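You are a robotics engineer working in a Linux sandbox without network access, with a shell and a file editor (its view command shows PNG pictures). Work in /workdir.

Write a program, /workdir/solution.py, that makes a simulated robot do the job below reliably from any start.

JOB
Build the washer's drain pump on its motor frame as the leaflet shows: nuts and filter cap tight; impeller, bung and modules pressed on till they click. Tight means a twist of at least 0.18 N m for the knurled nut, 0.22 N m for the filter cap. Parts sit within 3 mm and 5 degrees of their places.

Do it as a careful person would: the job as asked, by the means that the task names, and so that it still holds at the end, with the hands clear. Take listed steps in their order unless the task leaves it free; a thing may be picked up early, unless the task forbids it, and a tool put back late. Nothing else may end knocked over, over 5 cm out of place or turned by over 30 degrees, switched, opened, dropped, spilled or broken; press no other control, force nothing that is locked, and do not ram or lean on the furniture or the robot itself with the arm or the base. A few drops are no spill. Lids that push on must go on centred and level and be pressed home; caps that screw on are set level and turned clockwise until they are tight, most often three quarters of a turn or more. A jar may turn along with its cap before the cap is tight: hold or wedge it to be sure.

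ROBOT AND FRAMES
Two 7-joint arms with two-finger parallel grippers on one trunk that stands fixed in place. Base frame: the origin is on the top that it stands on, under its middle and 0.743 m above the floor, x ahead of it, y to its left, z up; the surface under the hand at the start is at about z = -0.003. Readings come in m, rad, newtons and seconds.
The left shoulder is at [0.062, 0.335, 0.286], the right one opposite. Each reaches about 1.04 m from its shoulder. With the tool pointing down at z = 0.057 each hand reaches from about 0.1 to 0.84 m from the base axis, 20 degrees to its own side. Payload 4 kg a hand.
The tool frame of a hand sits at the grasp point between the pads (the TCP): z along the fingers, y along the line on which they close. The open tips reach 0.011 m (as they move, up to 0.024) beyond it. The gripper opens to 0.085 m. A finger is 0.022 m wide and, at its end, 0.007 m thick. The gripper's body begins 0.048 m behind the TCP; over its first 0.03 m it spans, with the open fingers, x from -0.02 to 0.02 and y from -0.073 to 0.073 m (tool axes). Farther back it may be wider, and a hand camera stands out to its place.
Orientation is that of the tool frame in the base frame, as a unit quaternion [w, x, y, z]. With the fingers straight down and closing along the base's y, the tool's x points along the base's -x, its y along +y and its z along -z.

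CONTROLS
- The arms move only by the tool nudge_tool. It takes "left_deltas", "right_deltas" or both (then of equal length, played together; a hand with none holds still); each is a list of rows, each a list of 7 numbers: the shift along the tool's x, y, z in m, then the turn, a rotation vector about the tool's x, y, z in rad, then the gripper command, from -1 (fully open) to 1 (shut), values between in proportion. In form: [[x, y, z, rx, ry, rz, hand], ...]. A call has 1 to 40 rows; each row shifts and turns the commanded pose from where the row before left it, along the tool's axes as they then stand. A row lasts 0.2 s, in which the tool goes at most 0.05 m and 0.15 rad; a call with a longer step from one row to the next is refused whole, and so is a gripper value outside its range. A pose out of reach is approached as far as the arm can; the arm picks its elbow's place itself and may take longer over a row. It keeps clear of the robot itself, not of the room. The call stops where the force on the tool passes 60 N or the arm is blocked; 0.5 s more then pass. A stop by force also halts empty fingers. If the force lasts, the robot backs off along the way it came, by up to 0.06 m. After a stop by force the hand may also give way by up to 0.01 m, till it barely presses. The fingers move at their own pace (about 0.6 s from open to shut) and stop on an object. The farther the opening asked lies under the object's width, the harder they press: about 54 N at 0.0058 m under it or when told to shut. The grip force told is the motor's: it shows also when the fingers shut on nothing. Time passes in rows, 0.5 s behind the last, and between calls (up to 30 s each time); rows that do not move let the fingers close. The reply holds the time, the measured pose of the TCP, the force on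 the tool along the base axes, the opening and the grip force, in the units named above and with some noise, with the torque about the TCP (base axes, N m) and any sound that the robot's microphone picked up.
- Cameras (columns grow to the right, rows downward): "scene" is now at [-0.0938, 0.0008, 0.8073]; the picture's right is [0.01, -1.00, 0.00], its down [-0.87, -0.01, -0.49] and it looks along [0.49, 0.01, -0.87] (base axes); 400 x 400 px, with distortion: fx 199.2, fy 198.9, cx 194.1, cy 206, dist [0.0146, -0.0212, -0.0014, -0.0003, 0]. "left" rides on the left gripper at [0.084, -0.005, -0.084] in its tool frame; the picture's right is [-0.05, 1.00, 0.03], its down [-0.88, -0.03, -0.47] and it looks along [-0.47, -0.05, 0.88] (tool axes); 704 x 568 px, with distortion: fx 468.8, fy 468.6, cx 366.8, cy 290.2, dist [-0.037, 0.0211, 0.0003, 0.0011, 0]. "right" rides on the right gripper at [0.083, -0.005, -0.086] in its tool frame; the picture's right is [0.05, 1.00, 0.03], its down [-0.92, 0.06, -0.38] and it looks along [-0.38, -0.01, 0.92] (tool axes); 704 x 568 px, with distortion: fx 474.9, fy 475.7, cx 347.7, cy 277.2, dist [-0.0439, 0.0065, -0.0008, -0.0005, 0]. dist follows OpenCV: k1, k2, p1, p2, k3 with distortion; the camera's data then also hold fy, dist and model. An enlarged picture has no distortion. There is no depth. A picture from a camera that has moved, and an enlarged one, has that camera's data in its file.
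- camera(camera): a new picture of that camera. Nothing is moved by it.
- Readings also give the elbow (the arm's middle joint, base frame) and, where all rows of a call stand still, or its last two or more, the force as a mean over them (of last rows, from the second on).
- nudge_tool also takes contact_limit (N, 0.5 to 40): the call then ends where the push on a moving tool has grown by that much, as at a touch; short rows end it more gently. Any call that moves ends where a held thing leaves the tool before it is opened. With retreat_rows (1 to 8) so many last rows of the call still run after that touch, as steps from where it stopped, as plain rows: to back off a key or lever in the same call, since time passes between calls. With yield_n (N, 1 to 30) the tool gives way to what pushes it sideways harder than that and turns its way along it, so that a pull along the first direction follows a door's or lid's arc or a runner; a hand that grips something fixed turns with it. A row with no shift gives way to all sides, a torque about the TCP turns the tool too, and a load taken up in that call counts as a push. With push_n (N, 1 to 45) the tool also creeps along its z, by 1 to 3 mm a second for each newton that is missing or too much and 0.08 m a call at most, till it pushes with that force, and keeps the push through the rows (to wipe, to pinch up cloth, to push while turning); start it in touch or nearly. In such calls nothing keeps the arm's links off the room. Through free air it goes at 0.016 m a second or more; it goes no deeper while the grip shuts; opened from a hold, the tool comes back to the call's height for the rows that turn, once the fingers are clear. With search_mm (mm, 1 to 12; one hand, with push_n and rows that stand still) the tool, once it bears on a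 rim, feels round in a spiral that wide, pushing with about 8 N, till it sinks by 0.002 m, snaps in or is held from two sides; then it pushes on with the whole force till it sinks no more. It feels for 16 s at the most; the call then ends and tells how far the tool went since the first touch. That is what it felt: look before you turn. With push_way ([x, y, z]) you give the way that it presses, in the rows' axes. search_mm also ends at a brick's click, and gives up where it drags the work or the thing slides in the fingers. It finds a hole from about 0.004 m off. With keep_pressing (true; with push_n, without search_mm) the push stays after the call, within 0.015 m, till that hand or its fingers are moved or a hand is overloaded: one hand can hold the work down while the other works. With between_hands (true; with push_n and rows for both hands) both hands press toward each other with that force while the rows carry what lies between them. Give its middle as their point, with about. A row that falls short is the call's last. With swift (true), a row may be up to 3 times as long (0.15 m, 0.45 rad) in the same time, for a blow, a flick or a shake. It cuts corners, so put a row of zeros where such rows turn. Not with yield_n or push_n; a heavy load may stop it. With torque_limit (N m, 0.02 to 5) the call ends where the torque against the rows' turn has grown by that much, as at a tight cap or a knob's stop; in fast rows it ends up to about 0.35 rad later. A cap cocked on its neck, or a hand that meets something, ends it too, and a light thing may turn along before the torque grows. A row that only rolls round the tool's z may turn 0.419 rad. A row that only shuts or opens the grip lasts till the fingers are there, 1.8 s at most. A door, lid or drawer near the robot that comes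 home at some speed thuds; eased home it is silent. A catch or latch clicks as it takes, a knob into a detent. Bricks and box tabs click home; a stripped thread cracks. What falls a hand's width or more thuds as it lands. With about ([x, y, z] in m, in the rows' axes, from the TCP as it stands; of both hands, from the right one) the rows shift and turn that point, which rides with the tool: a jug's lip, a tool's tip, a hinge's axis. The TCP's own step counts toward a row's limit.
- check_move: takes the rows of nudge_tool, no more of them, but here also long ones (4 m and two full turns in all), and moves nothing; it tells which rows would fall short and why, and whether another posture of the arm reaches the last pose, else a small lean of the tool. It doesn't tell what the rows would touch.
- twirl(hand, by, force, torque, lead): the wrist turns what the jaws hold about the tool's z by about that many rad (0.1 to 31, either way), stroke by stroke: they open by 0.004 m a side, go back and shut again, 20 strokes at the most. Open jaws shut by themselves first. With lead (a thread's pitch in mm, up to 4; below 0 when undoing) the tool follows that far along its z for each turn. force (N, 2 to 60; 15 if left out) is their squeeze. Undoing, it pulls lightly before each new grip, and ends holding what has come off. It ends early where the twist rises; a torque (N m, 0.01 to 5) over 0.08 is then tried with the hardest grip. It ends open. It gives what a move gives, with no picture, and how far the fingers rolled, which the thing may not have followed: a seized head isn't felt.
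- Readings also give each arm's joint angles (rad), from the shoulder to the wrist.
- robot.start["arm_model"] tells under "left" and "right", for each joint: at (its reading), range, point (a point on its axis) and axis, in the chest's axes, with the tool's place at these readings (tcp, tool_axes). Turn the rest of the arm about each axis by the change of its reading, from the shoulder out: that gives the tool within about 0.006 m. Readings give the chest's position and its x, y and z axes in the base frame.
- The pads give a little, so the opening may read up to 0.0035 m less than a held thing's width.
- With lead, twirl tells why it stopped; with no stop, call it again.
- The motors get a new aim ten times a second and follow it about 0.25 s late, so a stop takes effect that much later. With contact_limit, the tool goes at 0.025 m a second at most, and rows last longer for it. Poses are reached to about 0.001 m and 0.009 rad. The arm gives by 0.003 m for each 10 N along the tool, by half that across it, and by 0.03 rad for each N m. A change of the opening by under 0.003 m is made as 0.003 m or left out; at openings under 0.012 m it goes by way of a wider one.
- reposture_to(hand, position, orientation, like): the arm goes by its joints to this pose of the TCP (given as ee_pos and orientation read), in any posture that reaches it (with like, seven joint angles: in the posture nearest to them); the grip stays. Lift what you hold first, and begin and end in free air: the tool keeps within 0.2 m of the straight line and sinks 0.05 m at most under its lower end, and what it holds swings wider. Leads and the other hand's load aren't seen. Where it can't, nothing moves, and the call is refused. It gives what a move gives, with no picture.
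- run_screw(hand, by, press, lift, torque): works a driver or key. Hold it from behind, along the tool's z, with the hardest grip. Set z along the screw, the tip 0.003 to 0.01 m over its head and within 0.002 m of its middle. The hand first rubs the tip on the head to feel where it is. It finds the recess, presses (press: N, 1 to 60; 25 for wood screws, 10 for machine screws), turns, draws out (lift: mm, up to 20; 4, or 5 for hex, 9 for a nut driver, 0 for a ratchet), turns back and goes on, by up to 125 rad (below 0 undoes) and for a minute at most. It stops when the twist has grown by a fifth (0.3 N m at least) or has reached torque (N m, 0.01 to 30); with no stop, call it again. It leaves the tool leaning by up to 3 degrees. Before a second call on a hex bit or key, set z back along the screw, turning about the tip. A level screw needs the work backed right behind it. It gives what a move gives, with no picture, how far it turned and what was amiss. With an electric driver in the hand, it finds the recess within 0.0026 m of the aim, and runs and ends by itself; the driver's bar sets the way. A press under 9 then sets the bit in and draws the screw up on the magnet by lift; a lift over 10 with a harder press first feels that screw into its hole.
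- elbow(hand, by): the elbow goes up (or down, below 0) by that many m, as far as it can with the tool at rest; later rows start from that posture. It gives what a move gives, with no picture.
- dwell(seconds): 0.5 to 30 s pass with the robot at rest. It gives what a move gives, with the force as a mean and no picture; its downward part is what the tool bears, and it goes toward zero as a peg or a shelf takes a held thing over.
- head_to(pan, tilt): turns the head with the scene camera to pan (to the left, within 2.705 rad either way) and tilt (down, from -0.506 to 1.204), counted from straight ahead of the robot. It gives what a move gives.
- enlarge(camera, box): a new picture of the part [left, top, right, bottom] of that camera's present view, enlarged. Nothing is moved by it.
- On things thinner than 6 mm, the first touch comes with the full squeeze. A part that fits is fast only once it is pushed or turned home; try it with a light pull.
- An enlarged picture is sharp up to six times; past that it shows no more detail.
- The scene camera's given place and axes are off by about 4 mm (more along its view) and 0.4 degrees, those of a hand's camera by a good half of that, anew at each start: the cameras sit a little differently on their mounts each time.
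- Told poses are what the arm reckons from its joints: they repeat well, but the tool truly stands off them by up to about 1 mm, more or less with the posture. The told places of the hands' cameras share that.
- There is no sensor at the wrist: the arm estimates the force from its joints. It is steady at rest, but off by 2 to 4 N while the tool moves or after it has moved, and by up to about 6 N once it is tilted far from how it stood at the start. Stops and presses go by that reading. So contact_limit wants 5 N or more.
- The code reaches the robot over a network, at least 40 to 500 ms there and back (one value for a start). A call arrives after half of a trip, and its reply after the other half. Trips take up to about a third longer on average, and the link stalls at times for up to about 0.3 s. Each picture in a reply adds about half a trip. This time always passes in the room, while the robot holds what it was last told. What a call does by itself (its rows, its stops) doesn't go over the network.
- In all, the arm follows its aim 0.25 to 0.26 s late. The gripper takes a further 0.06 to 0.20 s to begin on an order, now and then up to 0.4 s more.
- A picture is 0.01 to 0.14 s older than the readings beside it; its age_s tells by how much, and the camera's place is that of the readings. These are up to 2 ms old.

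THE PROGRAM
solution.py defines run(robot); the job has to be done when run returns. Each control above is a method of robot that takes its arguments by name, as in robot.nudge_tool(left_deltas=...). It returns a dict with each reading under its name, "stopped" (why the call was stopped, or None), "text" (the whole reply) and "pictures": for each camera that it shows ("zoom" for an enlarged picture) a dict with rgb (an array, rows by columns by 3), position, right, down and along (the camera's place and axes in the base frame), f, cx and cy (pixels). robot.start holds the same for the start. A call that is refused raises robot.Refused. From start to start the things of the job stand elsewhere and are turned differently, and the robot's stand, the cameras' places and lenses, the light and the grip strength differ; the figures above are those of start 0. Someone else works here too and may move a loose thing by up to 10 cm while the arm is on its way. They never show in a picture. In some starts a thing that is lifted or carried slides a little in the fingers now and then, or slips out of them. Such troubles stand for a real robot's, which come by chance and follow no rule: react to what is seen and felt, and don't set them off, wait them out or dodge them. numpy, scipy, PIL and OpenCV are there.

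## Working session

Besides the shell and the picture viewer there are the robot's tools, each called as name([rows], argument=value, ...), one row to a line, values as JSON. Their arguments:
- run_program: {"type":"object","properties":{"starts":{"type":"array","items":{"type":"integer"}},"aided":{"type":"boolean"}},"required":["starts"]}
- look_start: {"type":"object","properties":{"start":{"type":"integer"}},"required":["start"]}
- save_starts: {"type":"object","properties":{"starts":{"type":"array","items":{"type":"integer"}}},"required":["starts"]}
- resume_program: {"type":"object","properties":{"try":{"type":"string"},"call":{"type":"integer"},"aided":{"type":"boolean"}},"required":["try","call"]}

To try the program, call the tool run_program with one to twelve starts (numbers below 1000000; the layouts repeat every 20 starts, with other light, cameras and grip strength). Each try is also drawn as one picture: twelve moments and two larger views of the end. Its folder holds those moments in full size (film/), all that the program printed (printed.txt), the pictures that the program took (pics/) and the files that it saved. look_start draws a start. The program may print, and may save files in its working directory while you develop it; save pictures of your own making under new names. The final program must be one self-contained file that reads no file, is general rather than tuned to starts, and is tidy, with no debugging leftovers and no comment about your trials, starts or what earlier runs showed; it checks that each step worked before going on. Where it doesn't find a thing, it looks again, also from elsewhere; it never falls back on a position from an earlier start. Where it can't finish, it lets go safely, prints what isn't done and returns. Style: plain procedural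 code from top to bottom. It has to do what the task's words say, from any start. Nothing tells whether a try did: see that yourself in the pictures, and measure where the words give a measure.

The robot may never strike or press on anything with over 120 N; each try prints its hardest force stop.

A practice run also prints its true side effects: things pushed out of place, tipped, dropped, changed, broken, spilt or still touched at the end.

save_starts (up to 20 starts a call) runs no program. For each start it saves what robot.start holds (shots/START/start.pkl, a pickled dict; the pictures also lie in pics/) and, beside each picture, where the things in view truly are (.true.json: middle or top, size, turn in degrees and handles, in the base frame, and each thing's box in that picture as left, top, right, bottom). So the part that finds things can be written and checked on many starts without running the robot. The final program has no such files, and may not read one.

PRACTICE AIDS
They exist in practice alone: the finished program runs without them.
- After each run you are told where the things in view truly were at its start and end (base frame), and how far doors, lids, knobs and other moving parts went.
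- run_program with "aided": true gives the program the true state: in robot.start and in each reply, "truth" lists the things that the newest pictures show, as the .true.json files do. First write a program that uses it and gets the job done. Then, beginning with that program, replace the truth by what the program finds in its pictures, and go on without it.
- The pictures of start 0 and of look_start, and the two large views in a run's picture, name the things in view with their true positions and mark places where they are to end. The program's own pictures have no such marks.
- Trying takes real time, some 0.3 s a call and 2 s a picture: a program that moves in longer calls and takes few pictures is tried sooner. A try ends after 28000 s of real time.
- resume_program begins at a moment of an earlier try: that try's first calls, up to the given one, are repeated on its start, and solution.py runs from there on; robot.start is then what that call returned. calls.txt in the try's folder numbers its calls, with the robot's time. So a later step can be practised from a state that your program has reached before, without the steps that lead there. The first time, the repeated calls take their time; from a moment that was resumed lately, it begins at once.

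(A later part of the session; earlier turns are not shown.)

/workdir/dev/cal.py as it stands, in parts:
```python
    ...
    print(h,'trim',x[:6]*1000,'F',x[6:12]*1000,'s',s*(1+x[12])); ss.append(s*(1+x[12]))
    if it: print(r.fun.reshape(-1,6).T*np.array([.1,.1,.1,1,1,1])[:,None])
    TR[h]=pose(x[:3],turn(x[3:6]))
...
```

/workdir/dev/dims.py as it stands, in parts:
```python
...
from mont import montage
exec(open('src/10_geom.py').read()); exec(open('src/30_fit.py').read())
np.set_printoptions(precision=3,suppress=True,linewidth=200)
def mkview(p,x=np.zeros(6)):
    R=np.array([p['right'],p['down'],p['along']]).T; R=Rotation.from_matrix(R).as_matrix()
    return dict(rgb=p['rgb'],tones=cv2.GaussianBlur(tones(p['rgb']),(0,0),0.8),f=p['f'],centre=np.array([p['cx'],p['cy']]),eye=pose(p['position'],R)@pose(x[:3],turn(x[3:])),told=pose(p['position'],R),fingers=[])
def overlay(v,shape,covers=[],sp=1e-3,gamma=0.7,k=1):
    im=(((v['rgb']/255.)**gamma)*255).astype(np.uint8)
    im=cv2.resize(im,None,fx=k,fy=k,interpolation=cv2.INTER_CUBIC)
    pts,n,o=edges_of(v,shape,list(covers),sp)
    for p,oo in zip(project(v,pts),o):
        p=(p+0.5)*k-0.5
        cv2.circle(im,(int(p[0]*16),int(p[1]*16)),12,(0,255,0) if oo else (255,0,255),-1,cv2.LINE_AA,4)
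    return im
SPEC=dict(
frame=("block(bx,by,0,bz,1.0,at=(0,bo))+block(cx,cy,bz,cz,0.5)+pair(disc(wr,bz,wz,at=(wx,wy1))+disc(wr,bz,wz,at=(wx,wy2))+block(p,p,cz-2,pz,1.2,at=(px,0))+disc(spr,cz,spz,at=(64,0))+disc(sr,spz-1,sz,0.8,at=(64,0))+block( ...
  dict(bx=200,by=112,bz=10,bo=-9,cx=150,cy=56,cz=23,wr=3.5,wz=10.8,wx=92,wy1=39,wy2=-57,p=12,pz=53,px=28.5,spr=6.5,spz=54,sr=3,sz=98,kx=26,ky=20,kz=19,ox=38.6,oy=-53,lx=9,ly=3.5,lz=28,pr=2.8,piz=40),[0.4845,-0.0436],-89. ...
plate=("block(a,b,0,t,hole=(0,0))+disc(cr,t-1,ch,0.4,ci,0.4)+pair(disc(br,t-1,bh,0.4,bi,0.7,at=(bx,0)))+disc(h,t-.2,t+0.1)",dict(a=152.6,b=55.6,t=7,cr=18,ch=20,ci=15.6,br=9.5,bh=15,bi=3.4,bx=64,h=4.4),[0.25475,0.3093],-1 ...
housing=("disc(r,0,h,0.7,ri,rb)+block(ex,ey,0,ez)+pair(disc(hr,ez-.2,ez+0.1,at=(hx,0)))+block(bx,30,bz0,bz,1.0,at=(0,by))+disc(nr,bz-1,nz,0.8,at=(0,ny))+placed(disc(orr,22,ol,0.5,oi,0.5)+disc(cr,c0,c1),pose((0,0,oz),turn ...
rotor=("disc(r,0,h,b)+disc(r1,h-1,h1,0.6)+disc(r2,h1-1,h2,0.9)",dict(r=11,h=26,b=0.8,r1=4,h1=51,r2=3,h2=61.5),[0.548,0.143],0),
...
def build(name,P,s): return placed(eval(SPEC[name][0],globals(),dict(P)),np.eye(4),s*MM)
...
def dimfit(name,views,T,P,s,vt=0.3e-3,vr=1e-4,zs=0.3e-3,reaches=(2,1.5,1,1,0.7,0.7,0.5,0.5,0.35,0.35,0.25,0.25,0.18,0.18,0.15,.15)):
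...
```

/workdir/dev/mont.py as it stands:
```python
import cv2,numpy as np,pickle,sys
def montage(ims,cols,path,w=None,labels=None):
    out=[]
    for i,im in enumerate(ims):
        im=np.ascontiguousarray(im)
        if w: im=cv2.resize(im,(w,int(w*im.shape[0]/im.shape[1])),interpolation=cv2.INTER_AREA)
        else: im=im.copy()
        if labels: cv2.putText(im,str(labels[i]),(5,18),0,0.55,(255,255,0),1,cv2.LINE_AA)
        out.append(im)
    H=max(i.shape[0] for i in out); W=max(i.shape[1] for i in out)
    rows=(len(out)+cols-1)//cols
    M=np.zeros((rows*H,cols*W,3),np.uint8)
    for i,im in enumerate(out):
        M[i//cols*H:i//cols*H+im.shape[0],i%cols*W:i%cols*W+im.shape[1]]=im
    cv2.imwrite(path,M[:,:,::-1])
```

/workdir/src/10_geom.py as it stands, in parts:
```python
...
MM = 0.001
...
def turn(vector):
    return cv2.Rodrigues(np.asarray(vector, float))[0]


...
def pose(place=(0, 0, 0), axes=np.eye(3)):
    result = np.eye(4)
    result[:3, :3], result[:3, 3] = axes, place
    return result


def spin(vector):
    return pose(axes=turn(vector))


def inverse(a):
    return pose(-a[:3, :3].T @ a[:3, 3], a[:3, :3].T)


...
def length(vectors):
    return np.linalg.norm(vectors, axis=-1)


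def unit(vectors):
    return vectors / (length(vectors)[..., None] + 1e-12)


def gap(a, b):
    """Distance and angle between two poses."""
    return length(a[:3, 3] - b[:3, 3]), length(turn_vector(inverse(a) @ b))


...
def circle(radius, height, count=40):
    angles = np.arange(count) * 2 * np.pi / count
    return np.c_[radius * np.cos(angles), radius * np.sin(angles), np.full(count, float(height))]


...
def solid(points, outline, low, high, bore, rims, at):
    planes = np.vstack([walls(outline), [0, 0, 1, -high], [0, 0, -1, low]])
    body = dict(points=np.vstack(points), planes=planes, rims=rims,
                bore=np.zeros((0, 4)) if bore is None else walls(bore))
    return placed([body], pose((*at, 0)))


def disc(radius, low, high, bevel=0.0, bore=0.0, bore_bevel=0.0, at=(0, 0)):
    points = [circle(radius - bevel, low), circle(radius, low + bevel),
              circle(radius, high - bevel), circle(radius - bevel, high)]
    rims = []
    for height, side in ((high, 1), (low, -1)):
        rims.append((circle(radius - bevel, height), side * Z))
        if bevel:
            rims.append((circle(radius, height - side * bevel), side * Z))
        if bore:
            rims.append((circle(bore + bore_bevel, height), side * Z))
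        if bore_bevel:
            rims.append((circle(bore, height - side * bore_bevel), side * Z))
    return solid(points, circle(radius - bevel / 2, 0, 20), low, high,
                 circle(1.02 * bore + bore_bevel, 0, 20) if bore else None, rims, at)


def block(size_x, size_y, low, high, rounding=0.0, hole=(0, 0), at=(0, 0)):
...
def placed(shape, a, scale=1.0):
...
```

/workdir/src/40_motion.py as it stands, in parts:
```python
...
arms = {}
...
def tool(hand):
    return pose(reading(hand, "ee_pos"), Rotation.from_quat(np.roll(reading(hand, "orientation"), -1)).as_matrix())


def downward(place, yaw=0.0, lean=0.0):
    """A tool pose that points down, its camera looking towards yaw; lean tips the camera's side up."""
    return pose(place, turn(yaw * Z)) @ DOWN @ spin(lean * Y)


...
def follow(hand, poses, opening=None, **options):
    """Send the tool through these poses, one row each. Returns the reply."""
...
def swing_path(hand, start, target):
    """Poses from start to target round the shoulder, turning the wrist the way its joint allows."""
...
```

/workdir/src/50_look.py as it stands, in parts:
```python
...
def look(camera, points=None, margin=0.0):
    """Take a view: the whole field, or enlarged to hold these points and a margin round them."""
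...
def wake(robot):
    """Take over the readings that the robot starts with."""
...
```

```bash
cd /workdir; sed -i 's/r.fun.reshape/r.fun[:-1].reshape/' dev/cal.py; python3 dev/cal.py | tail -19
```

```text
left trim [-1.712 -0.386  1.937  0.66   0.021  3.697] F [-0.053  0.241  0.387  0.731 -1.254 -2.783] s 1.0219999805266666
[[ 0.222 -0.066  0.243  0.037 -0.132  0.049 -0.192 -0.161]
 [-0.053 -0.195  0.214 -0.037 -0.277  0.178  0.039  0.13 ]
 [ 0.027 -0.312  0.203  0.285 -0.026  0.327 -0.346 -0.157]
 [ 0.4    0.003  2.011  0.918 -1.98   0.117  0.442 -1.91 ]
 [-0.751 -0.399 -0.478  0.94  -0.582  1.149  0.629 -0.507]
 [ 0.009  0.454  0.475 -0.701  0.137 -0.081 -0.232 -0.061]]
framewide 461.1 747.8 [-0.182  0.016  0.098] 0.8452629012718339
framezoom 2751.8 747.8 [0.013 0.314 0.041] 0.8799843984110611
right trim [-1.847 -0.532  2.12   0.786 -0.456  5.116] F [-0.885 -0.386  0.587  0.038  0.087 -5.763] s 1.0219999757315321
[[-0.039 -0.14  -0.054 -0.391  0.298  0.185 -0.169  0.31 ]
 [-0.232  0.094  0.034 -0.066  0.134  0.184 -0.312  0.165]
 [-0.037  0.235 -0.047 -0.372 -0.297  0.425  0.321 -0.227]
 [-0.475  1.717 -0.173  0.899 -1.317 -0.541  1.414 -1.524]
 [-0.92   0.814 -0.379  0.377  0.809 -2.065  0.987  0.377]
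 [-0.348 -0.396  0.178  0.19  -0.25   1.212 -0.5   -0.086]]
framewide 456.7 760.2 [-0.105  0.035  0.026] 0.8292807086898014
framezoom 2776.8 760.2 [ 0.186  0.306 -0.03 ] 0.836336587994641
frame bx=202.93 by=113.92 bz=9.40 bo=-8.86 cx=151.08 cy=56.25 cz=22.85 wr=3.58 wz=10.75 wx=92.15 wy1=38.69 wy2=-56.42 p=12.68 pz=52.02 px=28.71 spr=6.78 spz=54.24 sr=2.90 sz=98.14 kx=25.24 ky=19.37 kz=19.44 ox=38.83 oy=-53.45 lx=9.06 ly=3.41 lz=29.05 pr=2.83 piz=40.31 G [-0.096  0.469  0.435 -4.274] D 0.8136174239790566
```

View /workdir/tmp/a.png

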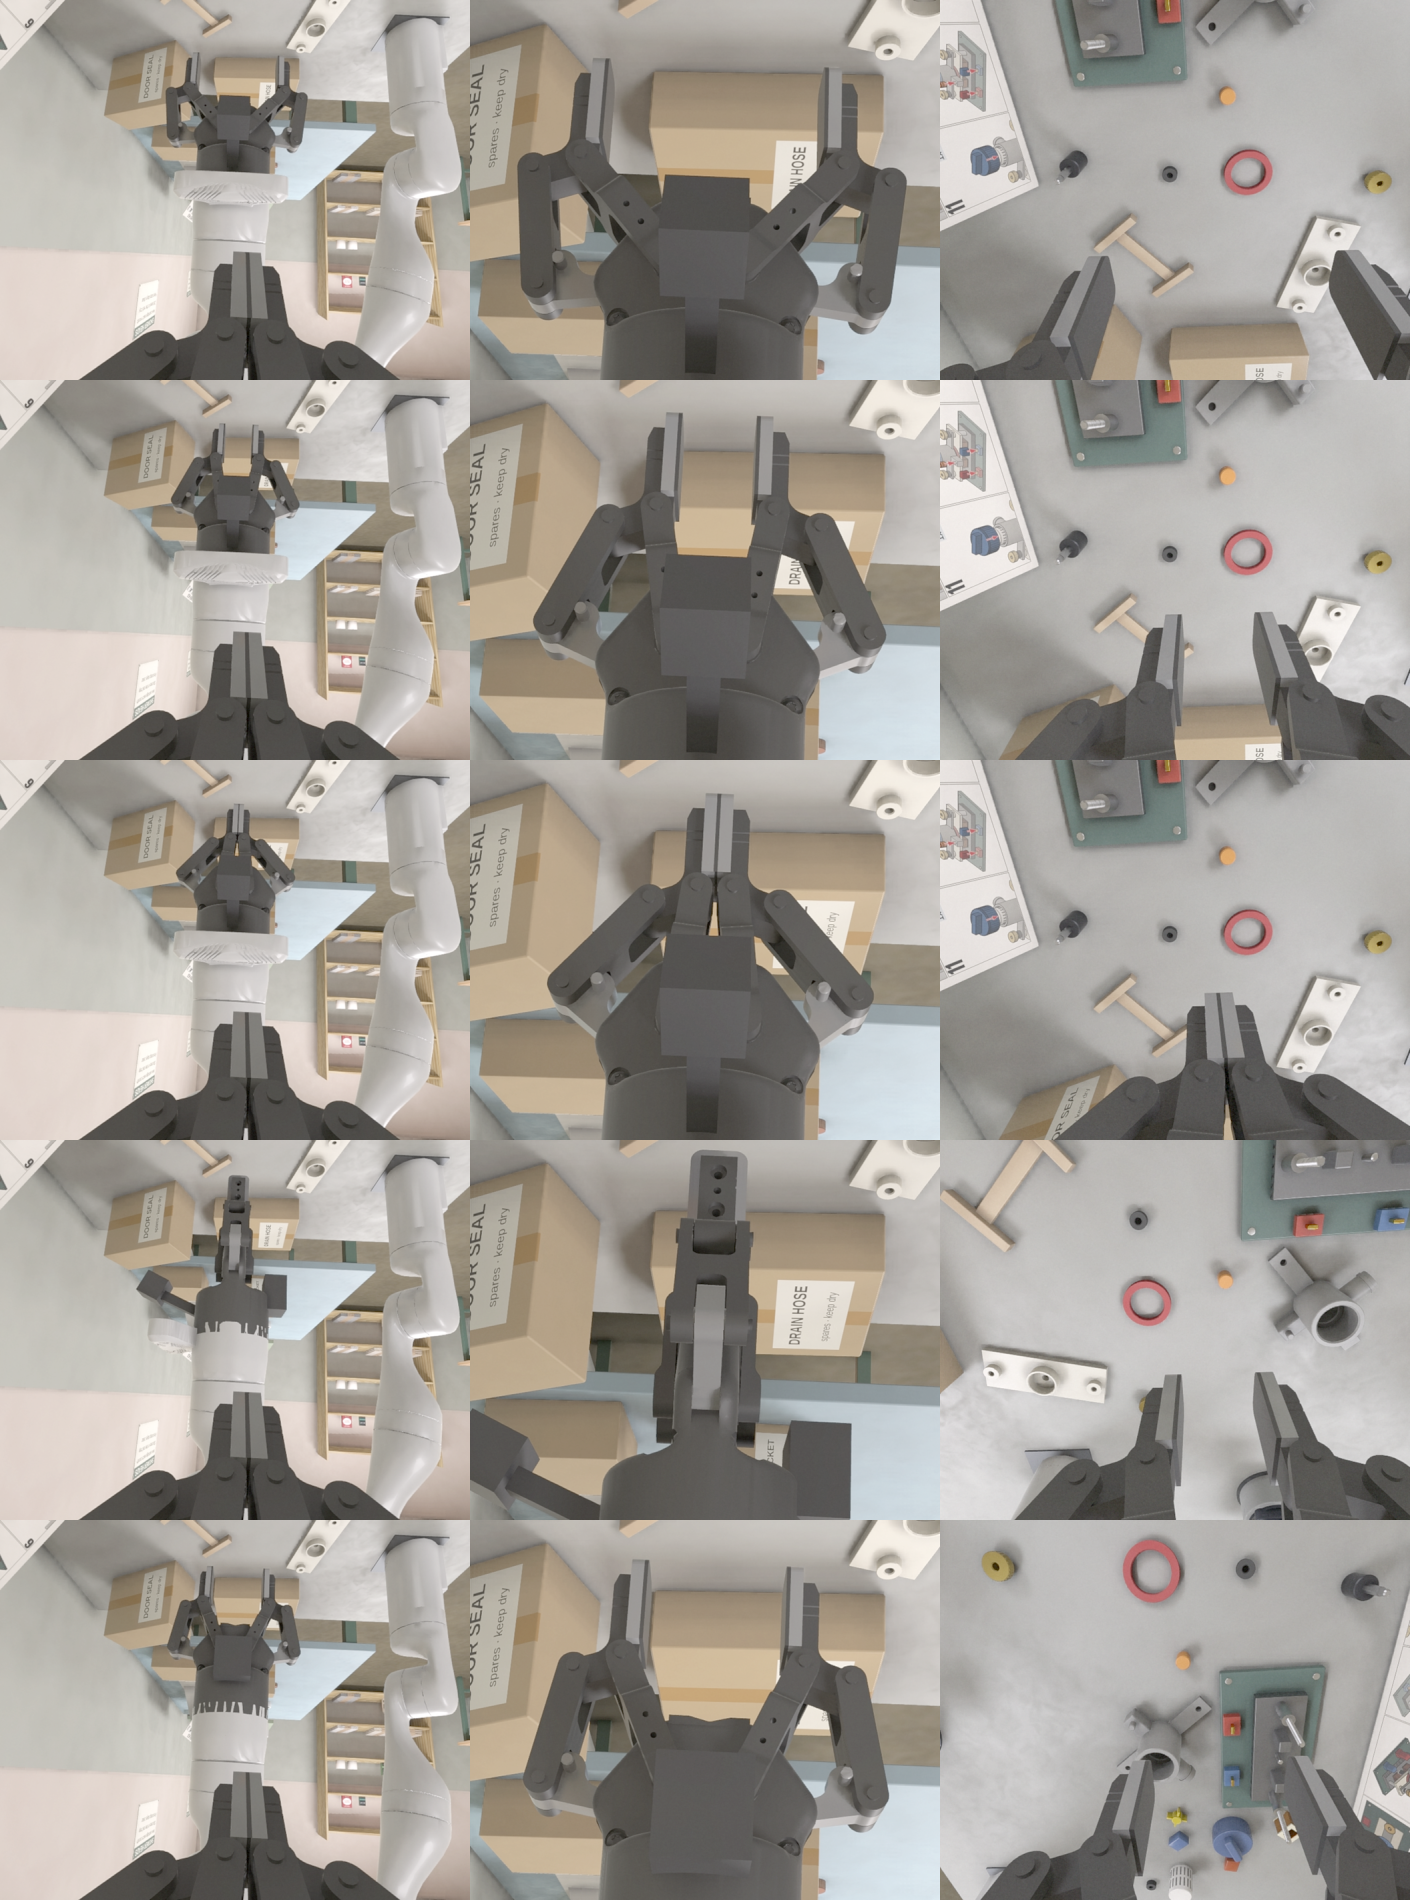

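```bash
cd /workdir; cat > src/25_hand.py <<'EOF'
def tip_reach(opening):
    """How far the finger tips stand beyond the TCP at this opening."""
    return np.sqrt(0.0575 ** 2 - (opening / 2 - 0.0057) ** 2) - 0.033


def finger_shape(opening):
    """Both fingers with their links, in the tool's frame."""
    tip, pad = tip_reach(opening) / MM, opening / 2 / MM
    knuckle, root = np.array([0, pad + 25.5, tip - 51]), np.array([0, 53 + 0.25 * pad, -66 - 0.5 * pad])
    along = unit(knuckle - root)
    finger = (block(22, 7.5, tip - 38, tip, at=(0, pad + 3.75))
              + block(15, 8, tip - 40, tip - 6, at=(0, pad + 10))
              + block(31, 17, -62, tip - 36, at=(0, pad + 7.5))
              + placed(block(30, 16, -8, length(knuckle - root) + 8),
                       pose(root, np.array([X, np.cross(along, X), along]).T)))
    return placed(finger + placed(finger, spin(np.pi * Z)), np.eye(4), MM)


def wrist_shape(mount):
    """The gripper's body, the wrist and what rides on them, in the tool's frame."""
    body = (block(42, 100, -100, -58) + disc(44, -330, -98) + block(28, 44, -128, -86, at=(-47, 0))
            + block(60, 110, -170, -125, at=(55, 0)) + block(50, 12, -130, -100, at=(60, 0)))
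    return placed(body, np.eye(4), MM) + placed(block(32, 32, -30, 2), mount, MM)


EOF
cat > dev/hand.py <<'EOF'
import sys; sys.argv=sys.argv[:1]
__name__='x'
exec(open('dev/dims.py').read()); exec(open('src/25_hand.py').read())
L=pickle.load(open('runs/007_start0/shots.pkl','rb')); TR=pickle.load(open('tmp/trim0.pkl','rb'))
own=[v for v in L if v['tag']=='own']; mount=inverse(own[0]['tool'])@own[0]['eye']@TR['left']
ims=[]
g=[v for v in L if v['tag']=='gripper']; gz=[v for v in L if v['tag']=='gripperz']
for v,i in ((gz[0],0),(gz[2],2),(g[3],3),(own[1],1)):
    v['eye']=v['eye']@TR[v['cam']]
    ims.append(overlay(v,placed(finger_shape(v['other']['left'][1])+(wrist_shape(mount) if v['cam']=='right' else []),own[i]['tool']),sp=2e-3))
montage(ims,2,'tmp/a.png',560)
S=pickle.load(open('runs/005_start0/shots.pkl','rb'))
ims=[]
for name in 'rotor gasket buffer seal nut bung filter coil impeller cap red blue'.split():
    views=[mkview(p) for p in S if p['tag']==name]
    for v,p in zip(views,[p for p in S if p['tag']==name]): v['eye']=v['eye']@TR[p['hand']]
    T=pose([*SPEC[name][2],-0.0029],turn(Z*np.radians(SPEC[name][3])))
    P,Ts=dimfit(name,views,T,SPEC[name][1],1.022,reaches=(1.5,1,0.7,0.5,0.5,0.35,0.35,0.25,0.25,0.18,0.18,0.15,.12,.12))
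    ims+=[overlay(v,placed(build(name,P,1.022),t),sp=1e-3)[::-1,::-1][:,70:-70] for v,t in zip(views,Ts)][1:2]
montage(ims,4,'tmp/b.png',450)
EOF
python3 dev/hand.py
```

```text
rotor r=11.15 h=26.86 b=-0.01 r1=3.92 h1=52.85 r2=2.92 h2=61.88 G [  0.661  -0.604   0.063 -54.054] D 0.22733139213300613
gasket r=27.21 h=6.77 b=-0.02 ri=19.28 bi=0.04 G [-0.274 -0.094 -0.021 -1.78 ] D 0.10320413178131654
buffer r=8.76 h=8.04 b=-0.01 ri=3.42 bi=0.08 G [-0.374 -0.15   0.257 -8.855] D 0.27317777070268173
seal r=10.71 h=9.98 b=-0.01 ri=4.19 bi=0.05 G [-0.188  0.223 -0.048  1.713] D 0.16521458439378917
nut r=12.65 h0=4.88? h=13.86? b=0.01 ri=3.30 bi=0.75 G [ 0.243 -0.272  0.021 -6.293] D 0.24453665861732898
bung r=7.77 h=18.13 b=0.97 G [  0.572  -0.266  -0.369 -52.364] D 0.2796074127864224
filter r=18.39 h=41.21 b=-0.00 G [ 0.298  0.537  0.427 18.423] D 0.7050295041535412
coil a=27.38 c=26.35 t=1.76 h=27.13 i=15.87 G [-0.449  0.443  0.046 -0.307] D 0.2990230197040082
impeller r=7.31 h=14.24 b=1.00 l=29.97 t=2.88 z0=0.64 z1=12.30 G [-0.554  0.088 -0.289  2.385] D 0.3910655359756291
cap r=28.57 h=27.86 b=0.96 l=42.04 t=11.60 z1=41.08 G [ 0.384  0.888 -0.325  0.669] D 0.2831437958166319
red a=21.30 b=14.47 c=25.14 rr=1.87 G [ 0.567  0.706 -0.007  0.951] D 0.43975098949467045
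blue a=21.13 b=14.63 c=25.05 rr=1.79 G [ 0.246  0.771 -0.055  7.176] D 0.4033521945668654
```

View /workdir/tmp/a.png

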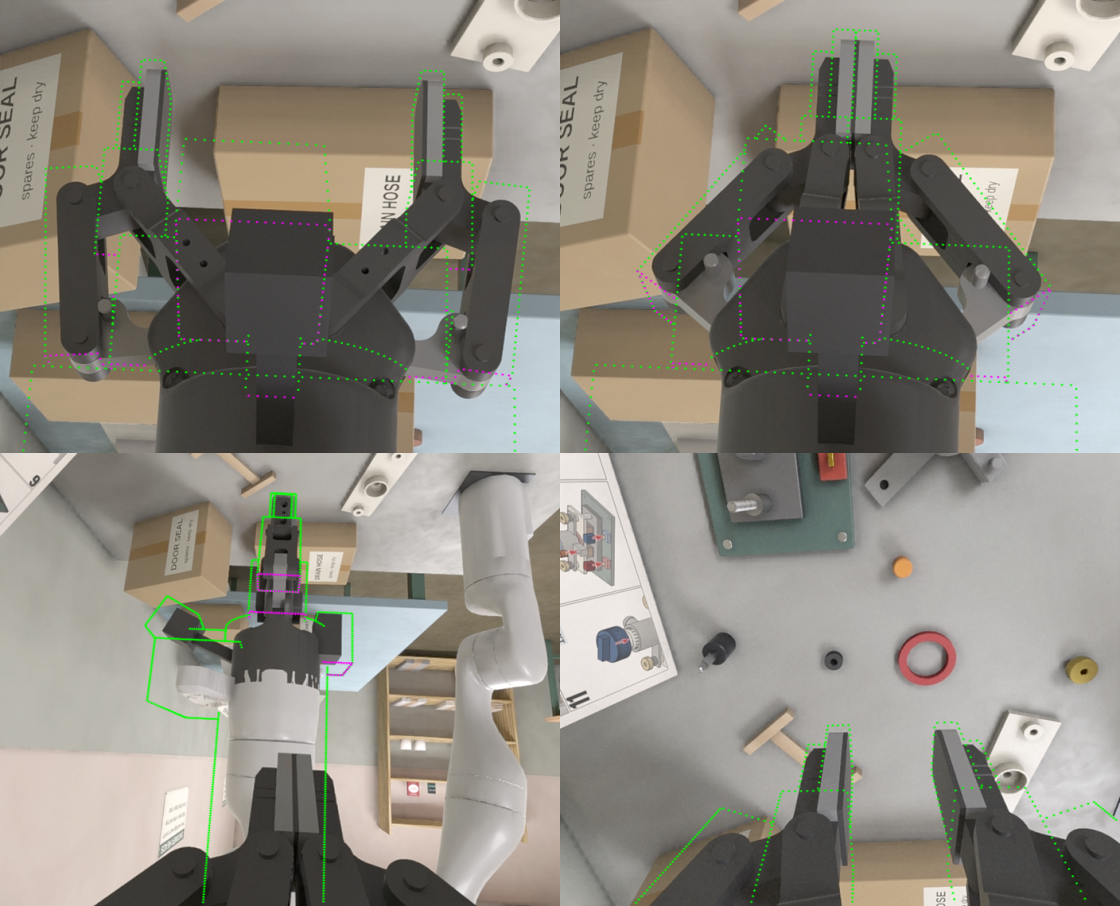

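View /workdir/tmp/b.png

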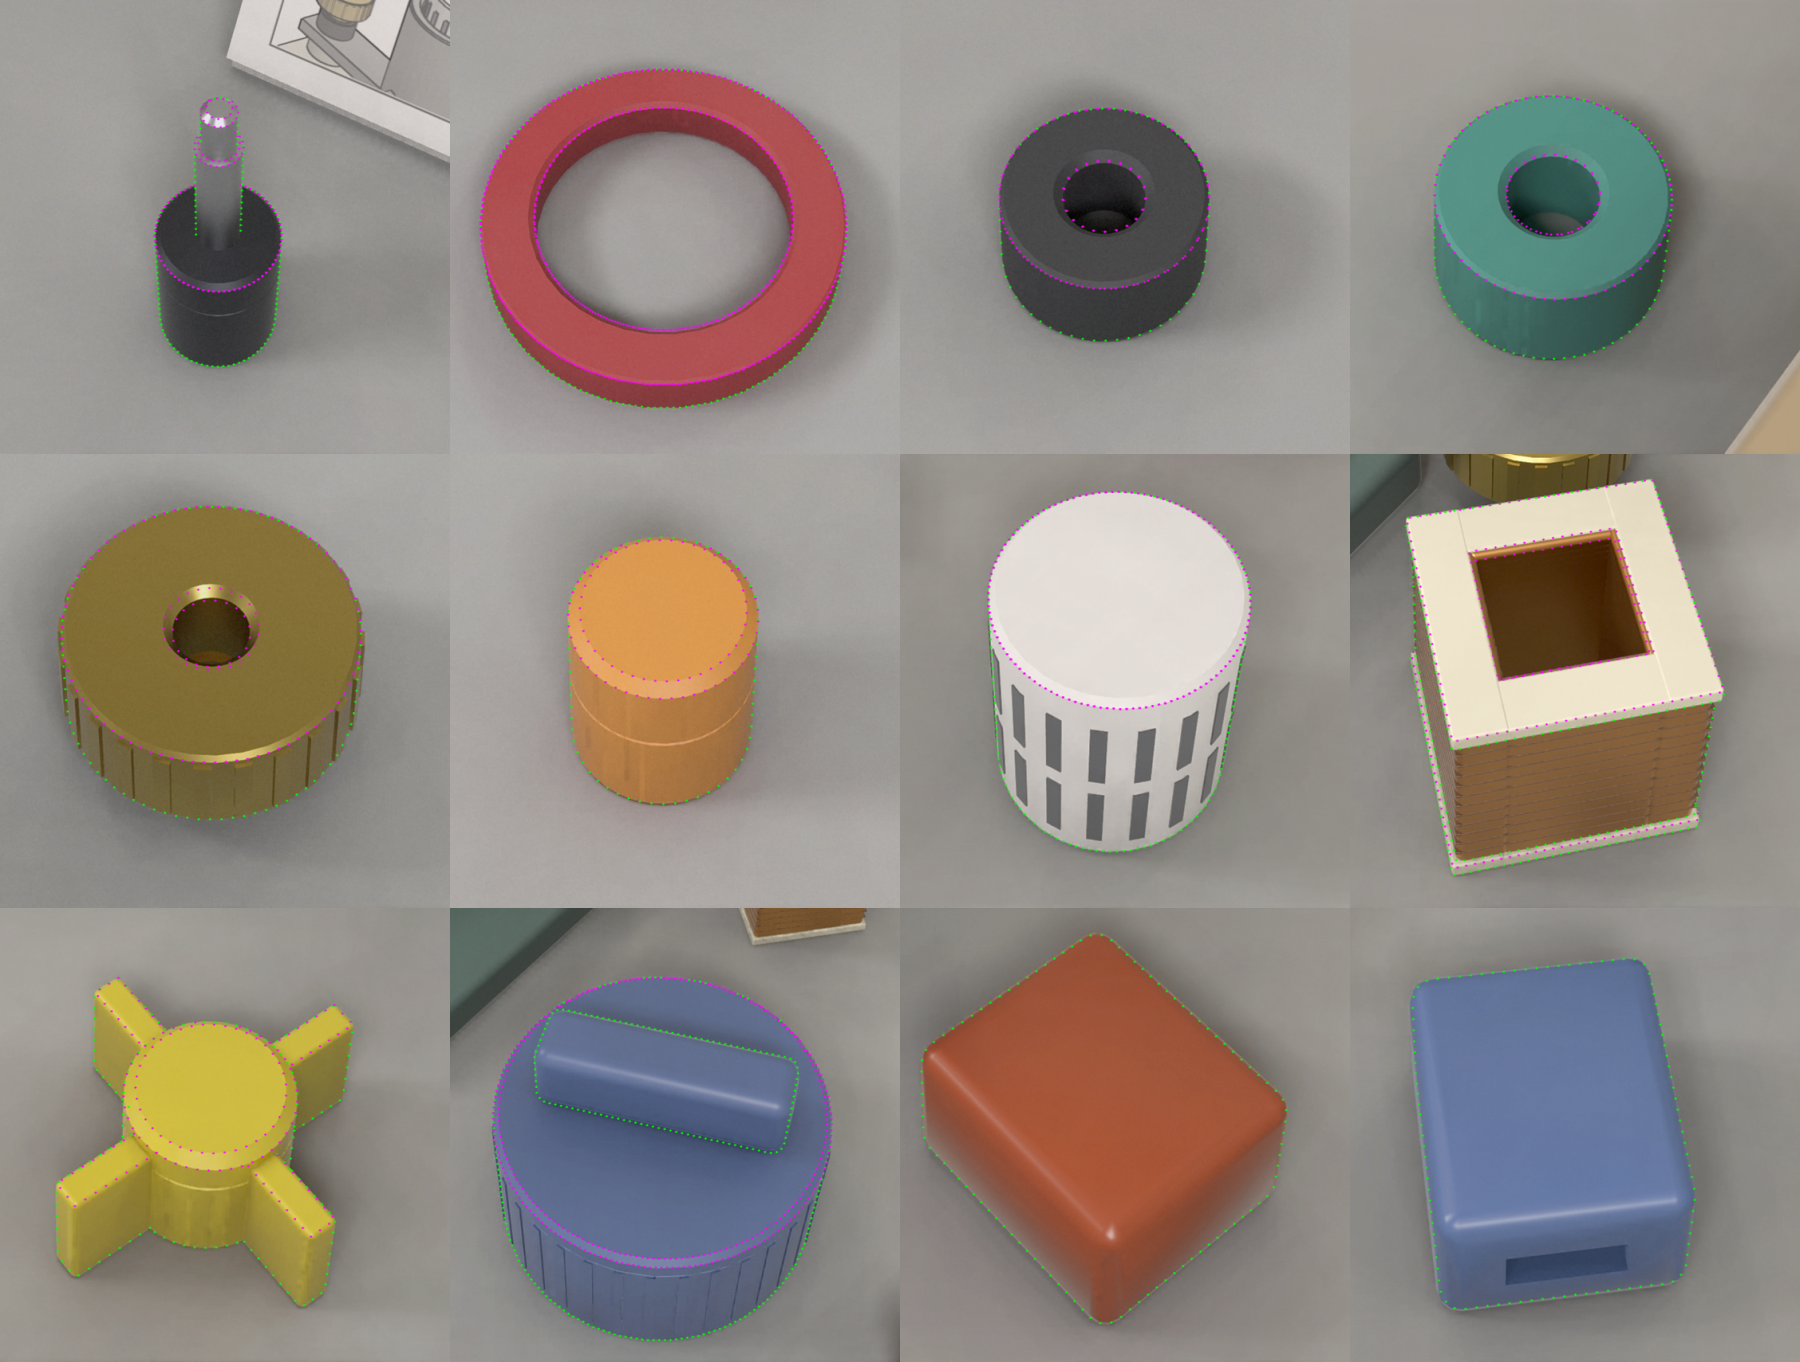

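```bash
cd /workdir; python3 - <<'EOF'
s=open('src/10_geom.py').read()
old=s[s.index("        rims.append((circle(radius - bevel, height), side * Z))"):s.index("    return solid(points, circle(radius - bevel / 2")]
s=s.replace(old,"""        rims.append((circle(radius, height - side * bevel), side * Z))
        if bore:
            rims.append((circle(bore, height - side * bore_bevel), side * Z))
""")
open('src/10_geom.py','w').write(s)
s=open('src/25_hand.py').read().replace("block(32, 32, -30, 2)","block(28, 28, -32, -2)").replace("block(60, 110, -170, -125, at=(55, 0))","block(50, 100, -165, -125, at=(55, 0))").replace("block(28, 44, -128, -86, at=(-47, 0))","block(24, 40, -126, -86, at=(-45, 0))")
open('src/25_hand.py','w').write(s)
EOF
cat > dev/e5.py <<'EOF'
import pickle,time
LOG=[];TRUTH=[]
_call=call
def call(c,**k):
    r=_call(c,**k); TRUTH.extend(r.get('truth') or []); return r
def shot(tag,cam,pts=None,m=0):
    v=look(cam,pts,m); v.pop('tones'); v['tag']=tag; v['cam']=cam; LOG.append(v); return v
def go(h,T,w=None):
    r=follow(h,swing_path(h,arms[h]['aim'],T),w)
    if r['stopped'] or gap(tool(h),T)[0]>0.003: print(h,T[:3,3],r['stopped'],gap(tool(h),T))
def run(robot):
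    wake(robot)
    for h,sg in (('right',-1),('left',1)):
        go(h,downward([0.28,sg*0.53,0.33],sg*1.57))
    shot('scene','scene',np.array([[0.3,-0.4,0],[0.3,0.4,0],[0.8,0,0.3]]))
    for h,sg in (('right',-1),('left',1)):
        for x,y in ((0.28,0.53),(0.28,0.28),(0.28,0.03),(0.55,0.03),(0.55,0.28),(0.55,0.53)):
            go(h,downward([x,sg*y,0.33],sg*1.57)); shot('survey',h)
        if h=='right': go(h,downward([0.28,sg*0.53,0.33],sg*1.57))
    pickle.dump((LOG,TRUTH),open('shots.pkl','wb'))
EOF
cat src/10_geom.py src/25_hand.py src/30_fit.py src/40_motion.py src/50_look.py dev/e5.py > solution.py
```

```text
(no output)
```

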